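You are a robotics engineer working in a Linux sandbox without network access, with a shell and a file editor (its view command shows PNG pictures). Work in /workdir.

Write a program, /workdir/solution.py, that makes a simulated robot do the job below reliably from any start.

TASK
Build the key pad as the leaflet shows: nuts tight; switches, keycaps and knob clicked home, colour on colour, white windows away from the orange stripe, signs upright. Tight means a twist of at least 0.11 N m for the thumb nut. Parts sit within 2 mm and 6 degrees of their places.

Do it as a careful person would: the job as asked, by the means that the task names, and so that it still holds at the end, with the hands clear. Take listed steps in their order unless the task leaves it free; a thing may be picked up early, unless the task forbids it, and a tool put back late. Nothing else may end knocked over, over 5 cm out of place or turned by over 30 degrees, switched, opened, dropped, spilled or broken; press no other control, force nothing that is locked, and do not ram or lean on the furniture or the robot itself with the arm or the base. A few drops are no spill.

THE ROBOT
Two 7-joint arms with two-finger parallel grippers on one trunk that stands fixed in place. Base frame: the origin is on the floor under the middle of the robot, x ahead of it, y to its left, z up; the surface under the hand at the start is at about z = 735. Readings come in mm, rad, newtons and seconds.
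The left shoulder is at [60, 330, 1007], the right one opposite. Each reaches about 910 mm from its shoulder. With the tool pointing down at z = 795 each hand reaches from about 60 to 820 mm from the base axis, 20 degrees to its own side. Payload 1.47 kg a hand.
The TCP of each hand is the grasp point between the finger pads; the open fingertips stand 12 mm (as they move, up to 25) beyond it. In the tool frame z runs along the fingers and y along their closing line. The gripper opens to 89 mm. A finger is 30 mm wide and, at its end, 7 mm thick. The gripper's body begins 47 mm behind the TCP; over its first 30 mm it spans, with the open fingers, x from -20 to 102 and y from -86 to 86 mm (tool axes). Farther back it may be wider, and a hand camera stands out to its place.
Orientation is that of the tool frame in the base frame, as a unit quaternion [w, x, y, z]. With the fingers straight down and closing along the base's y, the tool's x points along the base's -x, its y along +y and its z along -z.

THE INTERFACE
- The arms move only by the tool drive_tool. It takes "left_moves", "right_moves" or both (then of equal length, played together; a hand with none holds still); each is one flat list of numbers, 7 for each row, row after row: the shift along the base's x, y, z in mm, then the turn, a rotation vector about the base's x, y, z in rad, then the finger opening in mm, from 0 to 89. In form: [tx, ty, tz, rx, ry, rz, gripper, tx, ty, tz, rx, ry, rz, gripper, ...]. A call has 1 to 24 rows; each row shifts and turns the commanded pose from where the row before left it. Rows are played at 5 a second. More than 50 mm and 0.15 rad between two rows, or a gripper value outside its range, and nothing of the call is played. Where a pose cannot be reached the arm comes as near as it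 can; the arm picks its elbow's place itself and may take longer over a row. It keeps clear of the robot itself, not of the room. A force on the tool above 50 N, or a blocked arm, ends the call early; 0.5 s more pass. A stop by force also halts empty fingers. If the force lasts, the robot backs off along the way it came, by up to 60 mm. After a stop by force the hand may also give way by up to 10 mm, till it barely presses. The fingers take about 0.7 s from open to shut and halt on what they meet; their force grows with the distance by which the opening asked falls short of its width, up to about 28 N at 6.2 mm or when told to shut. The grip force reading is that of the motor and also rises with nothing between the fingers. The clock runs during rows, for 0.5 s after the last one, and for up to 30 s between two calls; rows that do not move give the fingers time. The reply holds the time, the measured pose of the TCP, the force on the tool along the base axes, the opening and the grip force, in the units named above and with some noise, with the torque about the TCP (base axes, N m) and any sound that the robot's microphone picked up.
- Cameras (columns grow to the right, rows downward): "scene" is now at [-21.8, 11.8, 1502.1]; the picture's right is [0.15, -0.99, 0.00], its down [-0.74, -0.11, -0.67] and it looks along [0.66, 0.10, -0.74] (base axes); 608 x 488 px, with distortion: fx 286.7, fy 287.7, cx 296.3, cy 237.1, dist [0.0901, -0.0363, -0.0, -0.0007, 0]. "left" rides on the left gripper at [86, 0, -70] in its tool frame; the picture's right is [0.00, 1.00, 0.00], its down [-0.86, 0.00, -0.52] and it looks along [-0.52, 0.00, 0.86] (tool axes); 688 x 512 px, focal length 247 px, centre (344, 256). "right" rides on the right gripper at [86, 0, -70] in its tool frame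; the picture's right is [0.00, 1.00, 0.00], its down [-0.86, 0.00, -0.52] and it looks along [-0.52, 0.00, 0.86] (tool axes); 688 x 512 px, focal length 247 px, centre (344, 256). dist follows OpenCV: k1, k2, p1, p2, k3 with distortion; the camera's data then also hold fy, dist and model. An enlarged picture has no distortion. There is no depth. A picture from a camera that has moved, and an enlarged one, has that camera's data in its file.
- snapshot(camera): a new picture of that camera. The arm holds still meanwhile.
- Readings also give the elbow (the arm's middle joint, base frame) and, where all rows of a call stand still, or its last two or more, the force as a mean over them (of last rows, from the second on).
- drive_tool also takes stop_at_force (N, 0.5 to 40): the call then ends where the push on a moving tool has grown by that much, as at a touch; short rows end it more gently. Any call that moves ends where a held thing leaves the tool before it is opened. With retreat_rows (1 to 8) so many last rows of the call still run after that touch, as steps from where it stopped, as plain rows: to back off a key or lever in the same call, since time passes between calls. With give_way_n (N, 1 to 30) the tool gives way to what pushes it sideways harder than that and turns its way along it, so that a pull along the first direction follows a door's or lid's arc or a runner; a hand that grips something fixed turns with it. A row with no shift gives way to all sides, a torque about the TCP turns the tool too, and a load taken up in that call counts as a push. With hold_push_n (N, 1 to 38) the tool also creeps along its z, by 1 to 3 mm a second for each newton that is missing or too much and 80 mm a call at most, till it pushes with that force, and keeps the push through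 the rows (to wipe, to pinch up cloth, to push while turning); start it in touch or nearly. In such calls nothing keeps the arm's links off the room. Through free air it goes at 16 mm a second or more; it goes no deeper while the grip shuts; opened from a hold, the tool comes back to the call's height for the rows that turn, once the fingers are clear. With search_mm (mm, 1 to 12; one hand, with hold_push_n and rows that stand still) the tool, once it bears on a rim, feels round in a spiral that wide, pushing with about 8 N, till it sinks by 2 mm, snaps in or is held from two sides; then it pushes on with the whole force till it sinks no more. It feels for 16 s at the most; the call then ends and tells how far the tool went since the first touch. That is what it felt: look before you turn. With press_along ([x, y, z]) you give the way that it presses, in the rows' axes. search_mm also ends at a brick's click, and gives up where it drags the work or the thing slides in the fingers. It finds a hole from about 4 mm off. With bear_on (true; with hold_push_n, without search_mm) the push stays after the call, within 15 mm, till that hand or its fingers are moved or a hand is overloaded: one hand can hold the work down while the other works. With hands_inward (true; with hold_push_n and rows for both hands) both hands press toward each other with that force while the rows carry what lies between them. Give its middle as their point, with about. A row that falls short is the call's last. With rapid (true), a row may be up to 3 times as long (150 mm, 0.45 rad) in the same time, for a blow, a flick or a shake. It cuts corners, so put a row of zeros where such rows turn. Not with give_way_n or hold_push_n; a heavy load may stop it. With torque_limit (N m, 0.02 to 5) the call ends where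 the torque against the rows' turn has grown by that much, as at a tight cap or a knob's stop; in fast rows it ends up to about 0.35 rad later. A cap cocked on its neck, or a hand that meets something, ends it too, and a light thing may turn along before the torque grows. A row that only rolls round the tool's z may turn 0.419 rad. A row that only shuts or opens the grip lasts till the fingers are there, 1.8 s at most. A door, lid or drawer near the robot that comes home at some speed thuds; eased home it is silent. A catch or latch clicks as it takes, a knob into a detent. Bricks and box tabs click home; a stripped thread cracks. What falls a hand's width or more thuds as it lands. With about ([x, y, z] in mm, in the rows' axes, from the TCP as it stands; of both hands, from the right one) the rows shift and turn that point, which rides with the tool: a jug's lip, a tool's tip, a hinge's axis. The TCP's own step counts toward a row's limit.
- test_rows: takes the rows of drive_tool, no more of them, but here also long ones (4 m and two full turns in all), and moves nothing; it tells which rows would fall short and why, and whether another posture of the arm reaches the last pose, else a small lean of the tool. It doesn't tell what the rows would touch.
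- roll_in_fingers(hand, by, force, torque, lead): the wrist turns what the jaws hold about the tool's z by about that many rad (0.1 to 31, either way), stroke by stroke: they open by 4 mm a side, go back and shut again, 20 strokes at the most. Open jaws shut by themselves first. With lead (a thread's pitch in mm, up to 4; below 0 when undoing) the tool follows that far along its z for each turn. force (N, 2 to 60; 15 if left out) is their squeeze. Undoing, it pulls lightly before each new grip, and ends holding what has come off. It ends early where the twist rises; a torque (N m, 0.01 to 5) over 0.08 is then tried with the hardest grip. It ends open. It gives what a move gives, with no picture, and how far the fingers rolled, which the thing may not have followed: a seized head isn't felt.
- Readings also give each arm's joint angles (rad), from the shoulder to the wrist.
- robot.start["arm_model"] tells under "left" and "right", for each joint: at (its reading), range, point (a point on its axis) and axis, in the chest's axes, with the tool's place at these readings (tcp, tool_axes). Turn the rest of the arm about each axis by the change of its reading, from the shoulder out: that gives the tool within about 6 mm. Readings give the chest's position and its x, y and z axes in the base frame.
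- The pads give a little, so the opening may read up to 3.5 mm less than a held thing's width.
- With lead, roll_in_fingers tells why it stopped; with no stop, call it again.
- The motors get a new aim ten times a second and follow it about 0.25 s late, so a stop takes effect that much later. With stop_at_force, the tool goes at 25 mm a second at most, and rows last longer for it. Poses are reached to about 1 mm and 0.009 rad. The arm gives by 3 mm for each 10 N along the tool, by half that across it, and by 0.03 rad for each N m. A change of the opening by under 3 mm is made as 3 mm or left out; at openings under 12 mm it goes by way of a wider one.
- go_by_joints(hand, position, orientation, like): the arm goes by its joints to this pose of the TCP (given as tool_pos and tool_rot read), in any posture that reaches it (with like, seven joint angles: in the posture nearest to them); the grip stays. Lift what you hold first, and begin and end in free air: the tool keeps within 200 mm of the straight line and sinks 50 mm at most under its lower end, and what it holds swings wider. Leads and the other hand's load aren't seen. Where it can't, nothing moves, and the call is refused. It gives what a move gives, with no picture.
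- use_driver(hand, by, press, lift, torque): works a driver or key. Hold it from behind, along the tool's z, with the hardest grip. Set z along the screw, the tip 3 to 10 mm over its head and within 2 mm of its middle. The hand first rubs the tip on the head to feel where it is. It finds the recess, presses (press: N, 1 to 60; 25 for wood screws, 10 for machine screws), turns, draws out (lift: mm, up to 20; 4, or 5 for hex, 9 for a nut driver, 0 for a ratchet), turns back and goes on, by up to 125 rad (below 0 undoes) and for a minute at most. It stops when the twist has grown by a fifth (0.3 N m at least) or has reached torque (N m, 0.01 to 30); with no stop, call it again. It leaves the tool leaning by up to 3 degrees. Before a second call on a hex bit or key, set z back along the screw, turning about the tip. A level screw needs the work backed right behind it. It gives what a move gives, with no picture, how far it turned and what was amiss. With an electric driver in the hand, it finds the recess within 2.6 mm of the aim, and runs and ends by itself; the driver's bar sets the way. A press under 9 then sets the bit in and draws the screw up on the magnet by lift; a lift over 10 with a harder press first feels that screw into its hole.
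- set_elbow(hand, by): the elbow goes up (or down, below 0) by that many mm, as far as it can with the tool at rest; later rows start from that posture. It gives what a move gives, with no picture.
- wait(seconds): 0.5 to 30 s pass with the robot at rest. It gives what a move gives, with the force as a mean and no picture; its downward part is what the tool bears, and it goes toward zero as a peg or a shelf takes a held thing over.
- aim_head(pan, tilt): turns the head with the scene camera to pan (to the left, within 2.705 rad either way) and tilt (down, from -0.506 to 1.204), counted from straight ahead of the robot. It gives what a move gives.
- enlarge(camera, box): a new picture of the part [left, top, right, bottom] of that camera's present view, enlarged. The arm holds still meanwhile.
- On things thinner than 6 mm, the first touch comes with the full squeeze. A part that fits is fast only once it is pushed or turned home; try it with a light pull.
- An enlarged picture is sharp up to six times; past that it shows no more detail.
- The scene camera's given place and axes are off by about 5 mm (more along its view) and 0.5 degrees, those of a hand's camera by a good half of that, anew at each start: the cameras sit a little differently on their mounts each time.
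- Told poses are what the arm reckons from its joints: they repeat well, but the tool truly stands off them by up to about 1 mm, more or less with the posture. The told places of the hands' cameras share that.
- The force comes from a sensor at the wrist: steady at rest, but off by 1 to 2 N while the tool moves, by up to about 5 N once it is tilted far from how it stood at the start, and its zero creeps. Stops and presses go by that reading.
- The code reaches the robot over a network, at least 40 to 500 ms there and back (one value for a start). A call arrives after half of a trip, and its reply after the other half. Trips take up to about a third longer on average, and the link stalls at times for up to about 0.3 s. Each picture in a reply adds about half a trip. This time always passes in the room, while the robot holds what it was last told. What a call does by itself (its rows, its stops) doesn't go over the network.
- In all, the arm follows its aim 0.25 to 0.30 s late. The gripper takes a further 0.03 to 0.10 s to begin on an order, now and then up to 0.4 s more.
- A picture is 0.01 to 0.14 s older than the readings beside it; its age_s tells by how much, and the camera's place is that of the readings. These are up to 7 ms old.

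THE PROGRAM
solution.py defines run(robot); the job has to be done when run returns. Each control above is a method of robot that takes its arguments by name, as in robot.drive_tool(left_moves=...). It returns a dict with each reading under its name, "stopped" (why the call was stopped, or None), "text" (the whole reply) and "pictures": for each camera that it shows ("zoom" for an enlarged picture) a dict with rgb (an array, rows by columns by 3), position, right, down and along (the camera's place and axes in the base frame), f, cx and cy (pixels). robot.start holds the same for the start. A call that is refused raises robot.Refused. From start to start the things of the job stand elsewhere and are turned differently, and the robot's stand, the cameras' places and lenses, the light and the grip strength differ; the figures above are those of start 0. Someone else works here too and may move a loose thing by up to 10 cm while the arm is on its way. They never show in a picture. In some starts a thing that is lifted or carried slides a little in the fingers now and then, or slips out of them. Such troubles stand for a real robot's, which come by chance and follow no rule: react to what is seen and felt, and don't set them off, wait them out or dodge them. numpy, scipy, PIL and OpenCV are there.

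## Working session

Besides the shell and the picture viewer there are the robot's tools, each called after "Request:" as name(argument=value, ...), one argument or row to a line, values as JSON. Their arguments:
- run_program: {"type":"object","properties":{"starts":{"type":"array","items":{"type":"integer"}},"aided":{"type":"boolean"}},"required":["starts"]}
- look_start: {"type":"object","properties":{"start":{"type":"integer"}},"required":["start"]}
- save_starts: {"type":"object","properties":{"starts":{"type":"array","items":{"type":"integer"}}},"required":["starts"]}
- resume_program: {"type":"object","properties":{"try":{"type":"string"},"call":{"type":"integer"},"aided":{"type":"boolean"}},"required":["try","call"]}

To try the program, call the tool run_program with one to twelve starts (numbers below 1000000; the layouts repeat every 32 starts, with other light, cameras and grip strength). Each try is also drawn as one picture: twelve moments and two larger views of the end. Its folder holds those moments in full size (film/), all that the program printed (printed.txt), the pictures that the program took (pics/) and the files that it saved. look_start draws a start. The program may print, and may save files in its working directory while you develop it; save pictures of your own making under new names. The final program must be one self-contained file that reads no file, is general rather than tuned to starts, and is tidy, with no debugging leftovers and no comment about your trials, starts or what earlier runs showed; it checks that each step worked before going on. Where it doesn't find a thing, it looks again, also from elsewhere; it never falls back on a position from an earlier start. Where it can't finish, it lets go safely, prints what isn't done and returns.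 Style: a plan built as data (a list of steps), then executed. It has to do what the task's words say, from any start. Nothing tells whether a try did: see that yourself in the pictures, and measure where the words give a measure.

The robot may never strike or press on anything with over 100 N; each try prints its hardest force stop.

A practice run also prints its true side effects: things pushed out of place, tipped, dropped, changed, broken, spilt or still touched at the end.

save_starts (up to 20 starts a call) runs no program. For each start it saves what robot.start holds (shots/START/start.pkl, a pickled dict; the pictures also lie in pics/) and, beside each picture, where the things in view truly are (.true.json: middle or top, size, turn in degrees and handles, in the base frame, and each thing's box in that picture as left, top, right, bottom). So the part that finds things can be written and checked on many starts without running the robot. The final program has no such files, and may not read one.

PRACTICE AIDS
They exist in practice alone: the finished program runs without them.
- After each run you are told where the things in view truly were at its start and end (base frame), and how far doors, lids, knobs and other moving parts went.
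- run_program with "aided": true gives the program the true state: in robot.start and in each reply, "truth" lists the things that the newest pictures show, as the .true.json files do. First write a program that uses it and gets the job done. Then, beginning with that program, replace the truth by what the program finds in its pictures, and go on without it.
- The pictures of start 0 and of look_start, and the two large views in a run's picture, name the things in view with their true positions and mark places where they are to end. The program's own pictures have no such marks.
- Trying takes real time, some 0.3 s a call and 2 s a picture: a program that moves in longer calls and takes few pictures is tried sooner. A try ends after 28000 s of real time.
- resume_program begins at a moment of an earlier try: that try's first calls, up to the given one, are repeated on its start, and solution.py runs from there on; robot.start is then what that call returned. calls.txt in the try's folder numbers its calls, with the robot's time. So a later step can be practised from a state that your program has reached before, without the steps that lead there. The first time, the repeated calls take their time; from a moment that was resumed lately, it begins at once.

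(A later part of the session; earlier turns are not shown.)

```bash
cd /workdir && cat src/g_arm.py src/h_plan.py
```

```text
# ---------------------------------------------------------------- the arms

class Setback(Exception):
    """A step did not go as planned and has to be taken up again."""


def attitude(yaw, lean=(0, 0, 0)):
    """The axes of a tool that points down at a yaw and is then leaned by a rotation vector."""
    return rot(lean) @ rot_z(yaw) @ DOWN


def lean_of(tool):
    return swing(-UP, tool[..., :3, 2])


class Arm:
    def __init__(self, robot, name):
        self.robot, self.name, self.side = robot, name, 1 if name == "left" else -1
        self.shoulder = np.add(robot.start["chest position"], [60, 330 * self.side, 0])
        self.rest = frame((330, 400 * self.side, 980), attitude(150 * self.side))
        self.mount, self.balance = CAMERA, None
        self.load, self.grip = None, None   # what it holds, and that thing's pose in the tool's frame
        self.read(robot.start)
        self.opening = min(OPEN, self.width)

    def read(self, reply):
        w, x, y, z = reply[f"{self.name}_tool_rot"]
        self.pose = frame(reply[f"{self.name}_tool_pos"], Rotation.from_quat([x, y, z, w]).as_matrix())
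        self.width = reply[f"{self.name}_gripper_width"]
        self.joints = np.array(reply[f"{self.name}_joint angles"])
        return reply

    def roll(self, tool):
        """How far, in degrees, the wrist is rolled from the middle of its range in this pose."""
        upright = rot(-lean_of(tool)) @ tool[..., :3, :3]
        return wrap(heading(upright[..., 0]) - heading(tool[..., :3, 3] - self.shoulder))

    def strain(self, tool):
        """Above 1 where a pose lies at the end of the arm's reach or of the wrist's roll."""
        way = tool[..., :3, 3] - 247 * tool[..., :3, 2] - self.shoulder
        stretch = np.hypot(dot(way, tool[..., :3, 2]), norm(np.cross(way, tool[..., :3, 2])) - 76)
        return np.maximum((np.abs(stretch - 420) - 80) / 140, (np.abs(self.roll(tool)) - 100) / 55)

    def track(self, goals, shift=45.0, sweep=8.0):
        """The poses on the way through the goals, with the wrist rolling the way round that it can."""
        poses, roll = [self.pose], self.roll(self.pose)
        roll += 360 * np.round((self.side * np.degrees(self.joints[6]) - roll) / 360)
        for goal in goals:
            ends = np.array([poses[-1], goal])
            rolls = np.array([roll, self.roll(goal)])
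            if turn_between(*ends) < 20:
                rolls[1] = roll + wrap(rolls[1] - roll)
            yaws, leans = heading(ends[:, :3, 3] - self.shoulder) + rolls + 180, lean_of(ends)
            count = max(norm(goal[:3, 3] - ends[0, :3, 3]) / shift,
                        (np.ptp(yaws) + np.degrees(norm(leans[1] - leans[0]))) / sweep, 1)
            mix = np.linspace([1, 0], [0, 1], int(np.ceil(count)) + 1)[1:]
            poses += list(frame(mix @ ends[:, :3, 3], attitude(mix @ yaws, mix @ leans)))
            roll = rolls[1]
        return np.array(poses)

    def rows(self, poses, opening):
        turns = rotvec(poses[1:, :3, :3] @ np.swapaxes(poses[:-1, :3, :3], 1, 2))
        return np.c_[np.diff(poses[:, :3, 3], axis=0), turns, np.full(len(turns), opening)]

    def reaches(self, goals):
        """Whether the robot says that it can go through these poses."""
        rows = self.rows(self.track(goals, 2000, 50), self.opening)
        try:
            return "every row is in reach" in self.robot.test_rows(**{f"{self.name}_moves": rows.ravel().tolist()})
        except self.robot.Refused:
            return False

    def play(self, rows, **options):
        for k in range(0, len(rows), 24):
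            moves = {f"{self.name}_moves": np.ravel(rows[k:k + 24]).tolist()}
            reply = self.read(self.robot.drive_tool(**moves, **options))
            if reply["stopped"]:
                break
        return reply

    def move(self, *goals, opening=None, shift=45.0, sweep=8.0, **options):
        """Goes through the poses, and comes to rest at the last."""
        self.opening = self.opening if opening is None else float(np.clip(opening, 0, OPEN))
        poses = self.track(goals, shift, sweep)
        return self.play(self.rows(np.concatenate([poses, poses[-1:]]), self.opening), **options)

    def go(self, *goals, **options):
        """The same, where nothing is meant to stop the hand."""
        reply = self.move(*goals, **options)
        if reply["stopped"]:
            raise Setback(f"the {self.name} hand was stopped: {reply['stopped']}")
        if norm(self.pose[:3, 3] - goals[-1][:3, 3]) > 6 or turn_between(self.pose, goals[-1]) > 4:
            raise Setback(f"the {self.name} hand fell short")

    def jaws(self, opening):
        self.opening = float(np.clip(opening, 0, OPEN))
        return self.play([[0.0] * 6 + [self.opening]])

    def resting(self):
        return norm(self.pose[:3, 3] - self.rest[:3, 3]) < 10

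    def holding(self):
        return self.width > self.opening + 1.5

    def enlarge(self, corner, zoom):
        size = np.array([688, 512]) / zoom
        corner = np.clip(corner, 0, [688, 512] - size)
        return self.robot.enlarge(camera=self.name, box=np.r_[corner, corner + size].tolist())["pictures"]["zoom"]

    def view(self, picture):
        told = frame(picture["position"], np.array([picture[axis] for axis in ("right", "down", "along")], float).T)
        tool = frame(told[:3, 3], rot(rotvec(told[:3, :3]))) @ inverse(CAMERA)
        return View(picture["rgb"], tool @ self.mount, picture["f"], (picture["cx"] - 0.5, picture["cy"] - 0.5),
                    self.balance, [apply(tool, corners) for corners in hand_covers(self.width)])

    def look(self, point, span):
        """A view of about span mm around a point."""
        x, y, z = apply(inverse(self.pose @ CAMERA), point)
        zoom = float(np.clip(512 * z / (LENS * span), 1.05, 6))
        view = self.view(self.enlarge(np.array([x, y]) / z * LENS + np.array([344, 256]) * (1 - 1 / zoom), zoom))
        self.pose = view.pose @ inverse(self.mount)
        return view

    def overlook(self):
        """All that the camera sees past the hand, as one picture of four enlarged ones."""
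        tiles = [[self.enlarge((left, top), 32 / 14) for left in (43, 344)] for top in (0, 224)]
        return dict(tiles[0][0], rgb=np.vstack([np.hstack([tile["rgb"] for tile in row]) for row in tiles]))

    def calibrate(self, pictures):
        """Finds from the open fingers how the camera sits on its mount, and from the table its colour cast."""
        views = [View(p["rgb"], CAMERA, p["f"], (p["cx"] - 0.5, p["cy"] - 0.5)) for p in pictures]
        fingers, support = max((refine(finger_outline(), frame((0, y, 0)), views, (8, 6, 4, 2.5, 1.5, 1, 0.6, 0.5),
                                       (3, 3, 3, 0.15, 0.15, 0.15), slip=1e-3) for y in (-3, 0, 3)), key=lambda fit: fit[1])
        if support > 0.5:
            self.mount = inverse(fingers) @ CAMERA
        self.balance = colour_balance([self.view(picture) for picture in pictures])


# ---------------------------------------------------------------- room for the hand

class Relief:
    """The height of the things above each spot of the table."""
    CORNER, PITCH, SIZE = np.array([200.0, -650.0]), 0.5, np.array([1900, 3000])

    def __init__(self, things):
        heights = np.full(self.SIZE, TABLE, np.float32)
        solids = [solid for thing in things if thing.pose is not None for solid in thing.placed().solids if not solid[3]]
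        for corners, planes, _, _ in solids:
            (x0, x1), (y0, y1) = self.cells(np.array([corners.min(0), corners.max(0)]))
            spots = np.moveaxis(np.mgrid[x0:x1 + 1, y0:y1 + 1], 0, -1) * self.PITCH + self.CORNER
            enter, leave = pierce(planes, np.pad(spots, [(0, 0), (0, 0), (0, 1)]), UP)
            patch = heights[x0:x1 + 1, y0:y1 + 1]
            patch[:] = np.maximum(patch, np.where(enter < leave, leave, 0))
        self.grown = {0: heights}

    def cells(self, points):
        cell = np.clip(np.rint((points[..., :2] - self.CORNER) / self.PITCH), 0, self.SIZE - 1).astype(int)
        return cell[..., 0], cell[..., 1]

    def above(self, points, margin):
        """How high the points are above everything within a margin around them."""
        if margin not in self.grown:
            size = 2 * round(margin / self.PITCH) + 1
            self.grown[margin] = cv2.dilate(self.grown[0], cv2.getStructuringElement(cv2.MORPH_ELLIPSE, (size, size)))
        return points[..., 2] - self.grown[margin][self.cells(points)]

    def room(self, tool, width, margin):
        """How far the hand could sink from this pose, or these, with a margin around its fingers."""
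        fingers, rest = hand_points(round(width))
        return min(self.above(apply(tool, fingers), margin).min(), self.above(apply(tool, rest), 6).min() - 4)

    def rested(self, thing):
        """The thing's pose, moved onto the table or a tray's floor if it seems to be a little above or below it."""
        lowest = apply(thing.pose, thing.shape.corners)[:, 2].min()
        gap = self.above(np.r_[thing.middle[:2], lowest], 0)
        return shifted(thing.pose, -gap * UP * (gap < 2.5 and lowest - gap < TABLE + TRAY_FLOOR + 1))

    def open_spots(self):
        """Spots on the near part of the table, each with how far it is from anything."""
        free = cv2.distanceTransform((self.grown[0][::4, ::4] <= TABLE).astype(np.uint8), cv2.DIST_L2, 5) * 4 * self.PITCH
        spots = raised(np.array(list(product(range(400, 561, 20), range(-330, 481, 30)))), TABLE)
        return spots, free[tuple(cell // 4 for cell in self.cells(spots))]


def skin(box, pitch):
    lines = [np.linspace(low, high, int(np.ceil((high - low) / pitch)) + 1) for low, high in box.T]
    points = np.array(list(product(*lines)))
    points = points[np.any((points == box[0]) | (points == box[1]), axis=1)]
    return np.vstack([points, points * [1, -1, 1]])


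@cache
def hand_points(width):
    """Points on the fingers' ends, and sparser ones on the rest of the hand."""
    boxes = hand_boxes(width)
    return np.vstack([skin(boxes[0], 2.6), skin(boxes[1], 4)]), np.vstack([skin(box, 12) for box in boxes[2:]])


def hand_corners(width):
    boxes = hand_boxes(width)
    boxes[2:] += [[-5], [5]]
    return np.vstack([skin(box, 999) for box in boxes])


def routes(arm, relief, goal, opening):
    """Lists of poses that bring the hand and its load to a goal clear of everything, the shortest first."""
    def at(pose, height, x=np.inf):
        return frame(np.clip(pose[:3, 3], [0, -np.inf, height], [x, np.inf, np.inf]), pose[:3, :3])

    def clearance(poses):
        load = relief.above(apply(poses @ arm.grip, arm.load.shape.points), 6).min() if arm.load else np.inf
        return min(load, *(relief.room(poses, width, 6) for width in {opening, arm.opening}))

    ends = np.array([arm.pose, goal])
    least, most = min(clearance(ends) - 1, 12), max(arm.strain(ends).max() + 0.02, 1)
    ways = [[goal]] + [[at(arm.pose, height), at(goal, height), goal] for height in (830, 870, 930)]
    ways += [[at(arm.pose, 850), at(arm.pose, height, 450), at(goal, height, 450), at(goal, 850), goal] for height in (900, 1000)]
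    for way in ways:
        poses = arm.track(way, 12, 4)
        if arm.strain(poses).max() <= most and clearance(poses) >= least:
            yield way


# ---------------------------------------------------------------- choosing where to put a thing

LEANS = np.arange(-30, 61, 5.0)
YAWS = np.arange(0, 360, 15.0)


@dataclass
class Goal:
    """A place for a thing, or a stack of places to choose from: on the host that takes it, or on the table."""
    place: np.ndarray
    seat: Seat
    host: Thing = None
    worth: float = 0.0
    rise: float = 0.0       # how high above it the thing is let go

    @property
    def pose(self):
        return self.host.pose @ self.place if self.host else self.place


def leaned(yaw, lean):
    """The axes of a tool that is leaned about its closing line, camera up."""
    return rot_z(yaw) @ DOWN @ turn((0, 1, 0), lean)


def headroom(grips, width, seat):
    """For parts held with these grips: how high the fingers keep each above a seat, and how the hand leans there.

    A part that is held far from its middle cannot be aimed well enough, and gets no height that would do.
    """
    tools = inverse(grips)
    lowest = (tools[:, 2, :3] @ hand_corners(width).T).min(1) + tools[:, 2, 3]
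    central = norm(apply(tools, [0, 0, tip(width)])[:, :2]) < 48
    return np.where(central, np.maximum(seat.floor + 0.7 - lowest, 0), 99), angle(tools[:, :3, 2], -UP)


def laying(thing, grips, width):
    """For each grip and each of the LEANS: what laying the thing on the table like that is worth, and its drop."""
    ups = leaned(0.0, LEANS)[:, 2]
    local = ups @ grips[:, :3, :3]
    corners = np.vstack([thing.shape.corners[np.argmin(thing.shape.corners @ way)] for way in ASPECTS[::20]])
    lowest = np.min([local @ corner for corner in np.unique(corners, axis=0)], axis=0) + grips[:, :3, 3] @ ups.T
    drop = np.maximum(lowest - (ups @ hand_corners(width).T).min(1) + 0.8, 0)
    tilt = np.degrees(np.arccos(np.clip(local[..., 2], -1, 1)))
    tilt = np.maximum(tilt, 90 - tilt) if thing.kind is SWITCH else tilt
    return np.where(drop <= ON_TABLE.drop, 40 - 0.4 * tilt - 1.5 * drop - 0.05 * np.abs(LEANS), -99), drop


def seatings(arm, relief, grip, width, offer, slack=0):
    """Those places of an offer where the hand has room with this grip, the easiest first."""
    (rise,), (lean,) = headroom(grip[None], width, offer.seat)
    if rise <= offer.seat.drop + slack and lean <= offer.seat.lean + 5 * slack:
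        tools = shifted(offer.pose @ inverse(grip), rise * UP)
        strain = arm.strain(tools)
        for k in np.argsort(np.maximum(strain, 0.5) + np.abs(arm.roll(tools) - arm.roll(arm.pose)) / 500)[:30]:
            if strain[k] < 1 + 0.05 * slack and all(relief.room(tools[k], w, 0 if slack else 1) > 0.3 - 2 * slack
                                                    for w in (width, width + 5)):
                yield Goal(offer.place[k], offer.seat, offer.host, rise=rise)


def layings(arm, relief, width, wish):
    """Places on the open table for the thing in the hand, from which it is easy to take up again."""
    shape = arm.load.shape
    (worths,), (drops,) = laying(arm.load, arm.grip[None], width)
    spots, free = relief.open_spots()
    spots = spots[np.argsort(norm(spots[:, :2] - wish) + 20 * np.maximum(shape.radius + 50 - free, 0))[:8]]
    for k, spot in product(np.argsort(drops / 100 - worths)[:5], spots):
        poses = frame(axes=leaned(YAWS, LEANS[k])) @ arm.grip
        shift = spot - apply(poses, shape.middle)
        shift[:, 2] = TABLE + drops[k] - apply(poses[0], shape.corners)[:, 2].min()
        poses = shifted(poses, shift)
        tools = poses @ inverse(arm.grip)
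        again = frame(spot, leaned(heading(poses[:, :3, 2]), min(tilt_of(poses[0]), 50)))
        strain = np.maximum(arm.strain(tools), arm.strain(again) if tilt_of(poses[0]) > 15 else 0)
        for j in np.argsort(np.maximum(strain, 0.4) + np.abs(arm.roll(tools) - arm.roll(arm.pose)) / 500)[:6]:
            if arm.strain(tools[j]) < 1 and relief.room(shifted(tools[j], 5 * UP), width + 6, 6) > 0:
                yield Goal(poses[j], ON_TABLE)


# ---------------------------------------------------------------- choosing a grasp

def grasps(thing, hold, count):
    """Random ways to close on a hold: the tool's poses, the widths between the pads, and what speaks against each."""
    def either(values, chance):
        return values * (RANDOM.uniform(size=count) < chance)

    steps = {0: 72, 1: 2, 4: 4}[thing.kind.symmetry]
    piece = thing.pose[:3, :3] @ rot_z(RANDOM.integers(steps, size=count) * 360 / steps)
    slide = RANDOM.uniform(-1, 1, count) * hold.slide
    centres = apply(thing.pose, np.outer(slide, [1, 0, 0]) + hold.centre)
    normal = piece[:, :, hold.across] * RANDOM.choice([-1, 1], (count, 1))
    yaw = heading(normal) - 90 + either(RANDOM.normal(0, 28 if thing.shape.fine else 10, count), 0.3)
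    cant = (90 - angle(normal, UP)) * (1 - either(RANDOM.uniform(size=count), 0.5)) + either(RANDOM.normal(0, 9, count), 0.25)
    lean = either(RANDOM.choice(LEANS, count), 0.75)
    axes = rot_z(yaw) @ turn((1, 0, 0), cant) @ leaned(0.0, lean)
    askew = angle(axes[:, :, 1], normal)
    widths = np.abs((axes[:, None, :, 1] @ piece)[:, 0]) @ hold.size
    if thing.kind.symmetry == 0:
        widths = np.minimum(widths, max(hold.size) + 2)
    least, wished, most = hold.bite
    uneven = np.abs((normal[:, None] @ axes)[:, 0]) * hold.size[hold.across] / 2
    depth = RANDOM.uniform(least, most, count) + uneven[:, 2]
    aside = either(RANDOM.uniform(-13, 13, count), 0.85)
    local = np.c_[aside, np.zeros(count), tip(hold.size[hold.across]) - depth]
    bite = np.minimum(depth - uneven[:, 2], FINGER_HALF - 1 - np.abs(aside))
    cost = (hold.cost + 3 * np.maximum(wished - bite, 0) + 0.7 * askew + 0.15 * np.abs(aside) + 0.1 * np.abs(slide)
            + 0.06 * np.abs(lean) + 0.4 * np.maximum(lean - 45, 0) + 0.2 * np.abs(cant))
    keep = (bite >= least) & (np.abs(cant) < 35) & (askew < 52) & (widths < OPEN - 5)
    return frame(centres - (axes @ local[..., None])[..., 0], axes)[keep], widths[keep], cost[keep]


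def way_in(tool):
    """The direction nearest to straight up in which the open fingers slide off what stands between them."""
    return unit(UP - tool[2, 1] * tool[:3, 1])


def gripped(thing, hold, tool):
    """The thing's pose in the tool's frame once the pads have squared and centred it."""
    grip = inverse(tool) @ thing.pose
    across = grip[1, :3] * (UP if hold.across == 2 else 1 - UP)
    if thing.kind.symmetry:
        across *= np.abs(across) == np.abs(across).max()
    squaring = swing(grip[:3, :3] @ across, np.array([0, 1, 0]))
    return nudged(grip, np.r_[0, -apply(grip, hold.centre)[1], 0, squaring], hold.centre)


@dataclass
class Grasp:
    tool: np.ndarray
    hold: Hold
    opening: float
    worth: float

    @property
    def width(self):
        return self.hold.size[self.hold.across]


def ranked_grasps(thing, arm, relief, offers):
    """Grasps for which the hand has room, best first: those that serve an offer, or else lay the thing out better."""
    options = []
    for hold in thing.kind.holds:
        tools, widths, cost = grasps(thing, hold, 15000 if hold.cost else 60000)
        width, strain = hold.size[hold.across], arm.strain(tools)
        tight = RANDOM.uniform(size=len(tools)) < 0.5
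        openings = np.minimum(widths + np.where(tight, 5.5, 10 if thing.shape.fine else 14), OPEN)
        tips = np.array(list(product(np.linspace(-1, 1, 5) * FINGER_HALF, (-1, 1), (0, 1))))
        tips = np.stack(np.broadcast_arrays(tips[:, 0], tips[:, 1] * (openings[:, None] / 2 + 7 * tips[:, 2]),
                                            tip(openings)[:, None]), axis=-1)
        keep = (strain < 1) & (relief.above(apply(tools, tips), 1).min(1) > 0.7)
        tools, widths, openings, tight = tools[keep], widths[keep], openings[keep], tight[keep]
        cost = cost[keep] + 20 * np.maximum(strain[keep] - 0.6, 0) + 8 * tight + 0.01 * np.abs(arm.roll(tools) - arm.roll(arm.pose))
        grips = inverse(tools) @ thing.pose
        goals = [(laying(thing, grips, width)[0].max(1), None)]
        for offer in offers:
            rise, lean = headroom(grips, width, offer.seat)
            worths = offer.worth - 2.5 * rise - 8 * lean / offer.seat.lean
            goals.append((np.where((rise <= offer.seat.drop) & (lean <= offer.seat.lean), worths, -99), offer))
        for worths, offer in goals:
            options += [(Grasp(tools[k], hold, openings[k], worths[k] - cost[k]), 1 if tight[k] else 2, offer)
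                        for k in np.argsort(cost - worths)[:8000] if worths[k] > -99]
    for grasp, margin, offer in sorted(options, key=lambda option: -option[0].worth):
        tool, grip = grasp.tool, inverse(grasp.tool) @ thing.pose
        if (all(relief.room(tool, width, margin) > 0.7 for width in (grasp.opening, grasp.width))
                and relief.room(shifted(tool, np.outer([8, 20, 35], way_in(tool))), grasp.opening, margin) > 0.7
                and (offer is None or any(seatings(arm, relief, grip, grasp.width, offer)))):
            yield grasp


# ---------------------------------------------------------------- choosing a place to look from

def viewpoints(arm, relief, point, distance, before):
    """Poses from which the camera sees a point, best first; before holds the ways from which it was seen already."""
    sights = ASPECTS[ASPECTS[:, 2] > 0.78]
    sights = sights[relief.above(point + sights[:, None] * np.arange(22, distance, 4)[:, None], 1).min(1) > 0]
    outward = np.cross(unit((point - arm.shoulder) * [1, 1, 0]), UP)
    yaws = heading(arm.pose[:3, 1]) - 90 + np.arange(0, 360, 30)
    axes = np.concatenate([attitude(yaws, outward * np.radians(lean)) for lean in (0, 22)])
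    sights, axes = np.repeat(sights, len(axes), axis=0), np.tile(axes, (len(sights), 1, 1))
    tools = frame(point + distance * sights - axes @ CAMERA[:3, 3], axes)
    x, y, z = apply(inverse(tools @ CAMERA), point).T
    worth = (RANDOM.normal(0, 0.1, len(tools)) - turn_between(tools, arm.pose) / 90 - norm(tools[:, :3, 3] - arm.pose[:3, 3]) / 500
             - np.abs(angle(sights, UP) - 26) / 20 - np.hypot(x, y + 0.25 * z) / np.abs(z) - np.maximum(arm.strain(tools), 0.6))
    for sight in before:
        worth += np.minimum(angle(sights, sight), 50) / 10
    keep = (np.abs(x) < 0.85 * z) & (y > -0.65 * z) & (y < 0) & (arm.strain(tools) < 0.95)
    return (tool for tool in tools[keep][np.argsort(-worth[keep])] if relief.room(tool, arm.opening, 6) > 15)
```

```bash
cd /workdir && cat src/e_things.py src/f_find.py
```

```text
# ---------------------------------------------------------------- the things of the job

TABLE = 735.0
WORK_AREA = np.array([[330.0, -480.0], [1010.0, 760.0]])
LOOSE, TILTING, STANDING = (3, 3, 3, 20, 20, 20), (5, 5, 4, 8, 8, 4), (5, 5, 1, 0.3, 0.3, 4)


@dataclass(frozen=True)
class Hold:
    """A piece of a part that the pads can close on."""
    centre: tuple
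    size: tuple
    across: int             # the part's axis along which they close
    bite: tuple             # how far the pads reach past the centre: at least, as wished, at most
    slide: float = 0.0      # how far the centre may move along the part's x
    cost: float = 0.0


@dataclass(frozen=True)
class Seat:
    """How a part goes into its place. Heights count from where it ends up."""
    floor: float            # of what the fingers must stay above
    entry: float            # at which it first meets its guide
    caught: float           # below which the guide has it
    drop: float             # from which it may be let go
    lean: float             # degrees that the hand may lean there


@dataclass(frozen=True)
class Kind:
    level: float            # height above the table at which it is searched for
    rest: float             # height of its origin, as a rule
    leeway: tuple           # how loosely a first guess holds: mm along and degrees about x, y, z
    symmetry: int = 1       # how often its outline repeats in a turn; 0 if it is round
    colour: float = 1.0     # how much its paint counts beside its edges
    good: float = 0.55      # the least score of a fit that is believed
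    holds: tuple = ()
    seat: Seat = None


LEAFLET = Kind(3, 0, (20, 20, 1, 0.5, 0.5, 3))
TRAY = Kind(13, 0, STANDING)
BASE = Kind(18, 0, STANDING, holds=(Hold((0, 0, 8), (31, 72, 12), 1, (1, 5, 6.5), 10),), seat=Seat(0, 3, 3, 1, 25))
BOARD = Kind(17, 16, TILTING, seat=Seat(-5.5, 17, 11, 5, 35),
             holds=(Hold((0, 0, 0.8), (31, 56, 1.6), 1, (1.8, 4, 5.5), 50),
                    Hold((*SHAFT, 15), (6, 6, 8), 0, (3, 6, 7), cost=25)))
PLATE = Kind(21, 16, TILTING, seat=Seat(0, 15.5, 9.5, 6, 35),
             holds=(Hold((0, 0, 2.5), (31, 56, 4.9), 1, (0.2, 3, 4), 60),))
NUT = Kind(13, 3, LOOSE, 0, 0.4, 0.5, seat=Seat(-4, 8, 6.5, 0.5, 15),
           holds=(Hold((0, 0, 8), (18.8, 18.8, 4), 1, (-2, 4, 5.5)), Hold((0, 0, 6), (8, 8, 12), 2, (0, 4, 5), cost=15)))
SWITCH = Kind(13, 10, LOOSE, 4, 1.0, 0.7, seat=Seat(0, 8, 4.2, 4, 20),
              holds=(Hold((0, 0, 0), (15.65, 15.65, 4), 1, (-4.5, 2, 4)), Hold((0, 0, 1.3), (5, 5, 18), 2, (1, 4, 5), cost=20)))
KEYCAP = Kind(13, 3, LOOSE, 4, 1.0, 0.9, seat=Seat(-5.4, 5, 2.3, 1, 12),
              holds=(Hold((0, 0, 5), (17.6, 17.6, 4), 1, (-5.2, 3, 4)), Hold((0, 0, 6), (12, 12, 12.2), 2, (0, 4, 5), cost=15)))
KNOB = Kind(20, 3, LOOSE, 0, 0.15, 0.5, seat=Seat(-2.5, 13, 9, 3, 20),
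            holds=(Hold((0, 0, 10), (21.6, 21.6, 4), 1, (-2, 5, 7)), Hold((0, 0, 9), (12, 12, 17.4), 2, (0, 4, 5), cost=15)))
IN_FOAM = Seat(-4.5, 3.5, 2.2, 2, 62)
ON_TABLE = Seat(0, 3, 9, 5, 62)


@dataclass(eq=False)
class Thing:
    name: str
    kind: Kind
    shape: Shape
    place: np.ndarray = None    # on the base
    pose: np.ndarray = None     # where it was last seen
    turn_known: bool = True

    @property
    def middle(self):
        return apply(self.pose, self.shape.middle)

    def placed(self):
        return Shape(1).add(self.shape, self.pose, edges=False)


def all_things():
    things = [Thing("leaflet", LEAFLET, leaflet_shape()),
              Thing("switch tray", TRAY, tray_shape([(-30, 47.5, 8, 114), (60, 47.5, 8, 114)], True)),
              Thing("keycap tray", TRAY, tray_shape([(-45, 72, 8, 64), (45, 72, 8, 64)], False)),
              Thing("base", BASE, base_shape()),
              Thing("board", BOARD, board_shape(), frame((0, 0, BOARD_SEAT))),
              Thing("plate", PLATE, plate_shape(), frame((0, 0, PLATE_SEAT)))]
    things += [Thing(f"{side} nut", NUT, nut_shape(), frame((*stud, PLATE_TOP)))
               for side, stud in zip(("left", "right"), STUDS)]
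    things += [Thing(f"{colour} keycap", KEYCAP, cap_shape(colour), frame((*at, CAP_SEAT))) for colour, at in KEYS.items()]
    things += [Thing(f"{colour} switch", SWITCH, switch_shape(colour), frame((*at, PLATE_TOP))) for colour, at in KEYS.items()]
    things.append(Thing("knob", KNOB, knob_shape(), frame((*SHAFT, KNOB_SEAT))))
    return {thing.name: thing for thing in things}


# ---------------------------------------------------------------- finding things in pictures

RANDOM = np.random.default_rng(0)


def paint_fits(view, poses, shape, looks):
    fits = view.paints[(looks[..., 3].astype(int), *view.cells(apply(poses, looks[..., :3] + shape.middle)))]
    return np.where(looks[..., 4] > 0, fits, -0.5 * np.maximum(fits, 0))


def likeness(thing, poses, views):
    """How well the thing, at each of a stack of poses, explains the paints and edges in the views."""
    shape, total = thing.shape, 0
    for view in views:
        sights = unit(((view.eye - apply(poses, shape.middle))[:, None] @ poses[:, :3, :3])[:, 0])
        aspects, index = np.unique(ASPECT_TREE.query(sights)[1], return_inverse=True)
        looks, edges = (np.array(part)[index] for part in zip(*map(shape.aspect, aspects)))
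        total += 2 * thing.kind.colour * paint_fits(view, poses, shape, looks).mean(1)
        total += view.edges_fit(poses, edges[..., :3] + shape.middle, edges[..., 3:])
    return total / len(views)


def shoved(shape, pose, views, screens):
    """The pose, slid and turned a little on the table to where the views show most of the shape's edges."""
    shown = [(view, index[::len(index) // 150 + 1]) for view in views if len(index := view.shown(shape, pose, screens)) > 9]
    if not shown:
        return pose
    steps = np.array(list(product(*[np.linspace(-9, 9, 25)] * 2, [0], [0], [0], np.radians(np.arange(-3, 4)))))
    poses = nudged(pose, steps, shape.points[shown[0][1]].mean(0))
    scores = -0.003 * norm(steps * [1, 1, 1, 1, 1, 150])
    for view, index in shown:
        points = apply(pose, shape.points[index])
        cut = view.around(points.mean(0), norm(points - points.mean(0)).max() + 10, 0.5)
        scores += cut.edges_fit(poses, shape.points[index], shape.tangents[index]) / len(shown)
    return poses[scores.argmax()]


def painted(shape, pose, views):
    """From a close sampling of one pose: how well all its paints fit, and how well its main paint does."""
    looks = np.array([shape.look(unit(apply(inverse(pose), view.eye) - shape.middle), 4000) for view in views])
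    fits = np.array([paint_fits(view, pose, shape, look) for view, look in zip(views, looks)])
    main = (looks[..., 3] == shape.paint) & (looks[..., 4] > 0) & (fits != 0)
    return 2 * fits.mean(), fits[main].sum() / (main.sum() + 50)


def marking(shape, pose, views):
    """How well the window or sign agrees with the views, up to 1, at each further quarter turn."""
    points, shades = shape.face
    shifts = raised(np.array(list(product(np.arange(-3, 4) * 0.25, repeat=2))), 0)
    scores = [np.zeros(4)]
    for view in views:
        eye = apply(inverse(pose), view.eye)
        seen = view.sees(apply(pose, points)) & ~shape.hides(points, eye)
        if seen.mean() > 0.35 and unit(eye)[2] > 0.25:
            tones = view.tone[view.cells(apply(pose, points[seen] + shifts[:, None]))].mean(-1)
            tones, wanted = (unit(a - a.mean(1, keepdims=True)) for a in (tones, shades[:, seen]))
            scores.append((tones @ wanted.T).max(0))
    return np.sum(scores, axis=0) / max(len(scores) - 1, 1)


def climb(thing, poses, views, rounds):
    """Lets the likeliest poses climb by random steps. A round is (poses kept, tries for each, step size)."""
    spread, scores = thing.kind.leeway, likeness(thing, poses, views)
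    for kept, tries, size in rounds:
        poses = poses[np.argsort(-scores)[:kept]]
        steps = RANDOM.normal(size=(len(poses), tries, 6)) * np.r_[spread[:3], np.radians(spread[3:])] * size
        steps *= RANDOM.uniform(size=(len(poses), tries, 1))
        steps[:, 0] = 0
        tried = nudged(np.repeat(poses, tries, axis=0), steps.reshape(-1, 6), thing.shape.middle)
        scores = likeness(thing, tried, views)
        best = scores.reshape(-1, tries).argmax(1) + tries * np.arange(len(poses))
        poses, scores = tried[best], scores[best]
    return poses[np.argsort(-scores)]


def tumbled(shape, middle, count, spread):
    """Random poses about a middle, a third of them upright."""
    axes = Rotation.random(count, RANDOM).as_matrix()
    axes[::3] = rot_z(RANDOM.uniform(0, 360, len(axes[::3])))
    return frame(middle + RANDOM.normal(size=(count, 3)) * spread - axes @ shape.middle, axes)


@dataclass
class Fit:
    pose: np.ndarray
    score: float = -1.0
    turn_known: bool = True     # false where no view shows its window or sign clearly


class Finder:
    """Finds things in a set of views, past the other things that are known."""

    def __init__(self, views, things):
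        self.views, self.things, self.maps = views, things, {}

    def others(self, thing):
        return [other for other in self.things if other is not thing and other.pose is not None]

    def decoys(self, thing):
        """The corners of what could be taken for the thing: the leaflet's pictures, and all in its own paint."""
        return [apply(other.pose, corners) for other in self.others(thing) for corners, _, paint, _ in other.shape.solids
                if (other.name == "leaflet" and paint == 0) or (paint == thing.shape.paint and paint > WOOD)]

    def overhead(self, area, height, pitch):
        """Paints and edges of all views on one level grid, whose rows run against y."""
        key = area.tobytes(), height, pitch
        if key not in self.maps:
            covers = [apply(thing.pose, thing.shape.solids[-1][0]) for thing in self.things
                      if thing.name == "leaflet" and thing.pose is not None]
            paints = edges = seen = 0
            for view in self.views:
                top = view.recast(np.diag([1, -1, -1]), np.array([area[0, 0], area[1, 1], height]), pitch,
                                  (area[1] - area[0]) / pitch, covers)
                paints, edges, seen = paints + np.maximum(top.paints, 0), edges + top.edges, seen + top.clear
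            self.maps = {key: (np.concatenate([paints, [edges.real, edges.imag]]) / np.maximum(seen, 1.5)).astype(np.float32)}
        return self.maps[key]

    def sweep(self, thing, area, count):
        """The likeliest upright poses with the thing's middle in the area, each with its score."""
        shape, pitch = thing.shape, 1.5 if thing.shape.fine else 3.0
        rim = int(1.1 * shape.radius / pitch) + 2
        wide = area + [[-rim * pitch], [rim * pitch]]
        maps = self.overhead(wide, TABLE + thing.kind.level, pitch).copy()
        for corners in self.decoys(thing):
            hull = cv2.convexHull(((corners[:, :2] - [wide[0, 0], wide[1, 1]]) * [1, -1] / pitch).astype(np.int32))
            cv2.polylines(cv2.fillConvexPoly(maps[shape.paint], hull, 0), [hull], True, 0, 3)
        looks, edges = shape.aspect(0)
        looks = looks[looks[:, 3] == shape.paint] if shape.fine else looks[::3]
        stress = 8.0 if thing.kind.symmetry == 4 else thing.kind.colour
        yaws = {0: [0], 4: [0, 30, 60], 1: range(0, 360, 5)}[thing.kind.symmetry]
        rows, columns = np.array(maps.shape[1:]) - 2 * rim
        scores = np.zeros((len(yaws), rows, columns), np.float32)
        for score, axes in zip(scores, rot_z(np.array(yaws, float))):
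            ways = (unit(edges[:, 3:] @ axes.T) @ [1, -1j, 0]) ** 2 / len(edges)
            cells = np.rint(np.vstack([looks[:, :3], edges[:, :3], edges[:, :3]]) @ axes.T * [1, -1, 0] / pitch).astype(int) + rim
            layers = np.r_[looks[:, 3], [-2] * len(edges), [-1] * len(edges)].astype(int)
            weights = np.r_[stress * (3 * looks[:, 4] - 1) / len(looks), ways.real, ways.imag].astype(np.float32)
            for (u, v, _), layer, weight in zip(cells, layers, weights):
                score += weight * maps[layer, v:v + rows, u:u + columns]
        found, best = [], scores.max(0)
        for other in self.others(thing):
            if shape.fine and other.shape.fine:
                u, v = (other.middle[:2] - [area[0, 0], area[1, 1]]) * [1, -1] / pitch
                cv2.circle(best, (int(u), int(v)), int(10 / pitch), -9, -1)
        for _ in range(count):
            v, u = np.unravel_index(best.argmax(), best.shape)
            axes = rot_z(float(yaws[scores[:, v, u].argmax()]))
            middle = np.array([area[0, 0] + u * pitch, area[1, 1] - v * pitch, TABLE + thing.kind.rest + shape.middle[2]])
            found.append((frame(middle - axes @ shape.middle, axes), float(best[v, u])))
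            cv2.circle(best, (int(u), int(v)), int(min(shape.radius, 40) / pitch), -9, -1)
        return [(pose, score) for pose, score in found if score > -9]

    def nearby(self, thing, middle):
        """The views that show the place best, small cuts of them, and what may hide the thing there."""
        shape = thing.shape
        ring = middle + raised(circle(0, 0, shape.radius, 8), 0)
        shown = [view.sees(ring).mean() * np.sqrt(view.scale(middle)) * unit(view.eye - middle)[2] for view in self.views]
        views = [self.views[k] for k in np.argsort(shown)[::-1][:3] if shown[k] > 0.4 * max(shown)]
        reach, pitch = (2.2 * shape.radius, 0.4) if shape.fine else (1.4 * shape.radius, shape.radius / 70)
        screens = [other.placed() for other in self.others(thing) if norm(other.middle - middle) < other.shape.radius + reach]
        covers = [corners for corners in self.decoys(thing) if norm(corners.mean(0) - middle) > 17]
        covers += [solid[0] for screen in screens for solid in screen.solids if solid[0][:, 2].min() > middle[2] + 2]
        cuts = [view.around(middle, reach, max(pitch, 0.8 / view.scale(middle)), covers) for view in views]
        return views, cuts, screens

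    def settle(self, thing, pose, sight, leeway=None, axes=np.eye(3)):
        """Fits the edges from a close guess, turns the thing the way its window or sign shows, and rates the fit."""
        (views, cuts, screens), shape, kind = sight, thing.shape, thing.kind
        reaches = (2, 1.2, 0.8) if shape.fine else (6, 4, 2.5, 1.5, 1)
        pose, support = refine(shape, pose, views, reaches, leeway or kind.leeway, axes, screens=screens)
        marks, turn_known = [0.0], True
        if kind.symmetry == 4:
            marks = marking(shape, pose, views)
            turn_known = marks.max() > max(0.7, np.sort(marks)[-2] + 0.02)
            pose = pose @ frame(axes=rot_z(90.0 * marks.argmax() * (marks.max() > 0.4)))
            pose, support = refine(shape, pose, views, (0.8, 0.5), leeway or kind.leeway, axes, screens=screens)
        middle, sunk = apply(pose, shape.middle), apply(pose, shape.corners)[:, 2].min() < TABLE - 6
        if not views or sunk or any(screen.holds(middle) for screen in screens if shape.fine):
            return Fit(pose)
        paint, colour = painted(shape, pose, cuts)
        return Fit(pose, support + kind.colour * (paint + min(colour, 0)) + 0.4 * max(max(marks) - 0.4, 0), turn_known)

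    def fit(self, thing, guess):
        """The thing's pose near a rough guess, however it lies."""
        shape, middle = thing.shape, apply(guess, thing.shape.middle)
        sight = _, cuts, _ = self.nearby(thing, middle)
        if not cuts:
            return Fit(guess)
        if shape.fine:
            rough = climb(thing, tumbled(shape, middle, 600, [2.5, 2.5, 5]), cuts, [(20, 15, 1.3), (10, 30, 1)])
            poses = np.concatenate([tumbled(shape, apply(rough[0], shape.middle), 2000, 1), rough, [guess]])
            poses = climb(thing, poses, cuts, [(120, 10, 0.8), (60, 20, 0.6), (30, 30, 0.4), (15, 40, 0.25)])
        else:
            poses = np.array([guess, nudged(guess, np.r_[0, 0, 0, np.pi * guess[:3, 2]], shape.middle)])
            poses = climb(thing, poses.repeat(6, axis=0), cuts, [(12, 25, 2), (12, 25, 1.4), (8, 40, 1), (5, 50, 0.5)])
        apart = [pose for k, pose in enumerate(poses) if all(angle(pose[:3, 2], other[:3, 2]) > 12 for other in poses[:k])]
        return max((self.settle(thing, pose, sight) for pose in apart[:4] + [poses[1], guess]), key=lambda fit: fit.score)

    def search(self, thing, area, guess=None):
        """The best fit of the thing at a guess, where it is more readily believed, or anywhere in an area."""
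        best = Fit(None)
        if guess is not None:
            best = self.fit(thing, guess)
            best.score += 0.2 * (norm(best.pose[:3, 3] - guess[:3, 3]) < 3 and angle(best.pose[:3, 2], guess[:3, 2]) < 10)
        if best.score < thing.kind.good + 0.35:
            found = self.sweep(thing, area, 5 if thing.shape.fine else 2)
            for pose, promise in found:
                if best.score < thing.kind.good or promise > 0.7 * found[0][1]:
                    best = max(best, self.fit(thing, pose), key=lambda fit: fit.score)
        return best
```

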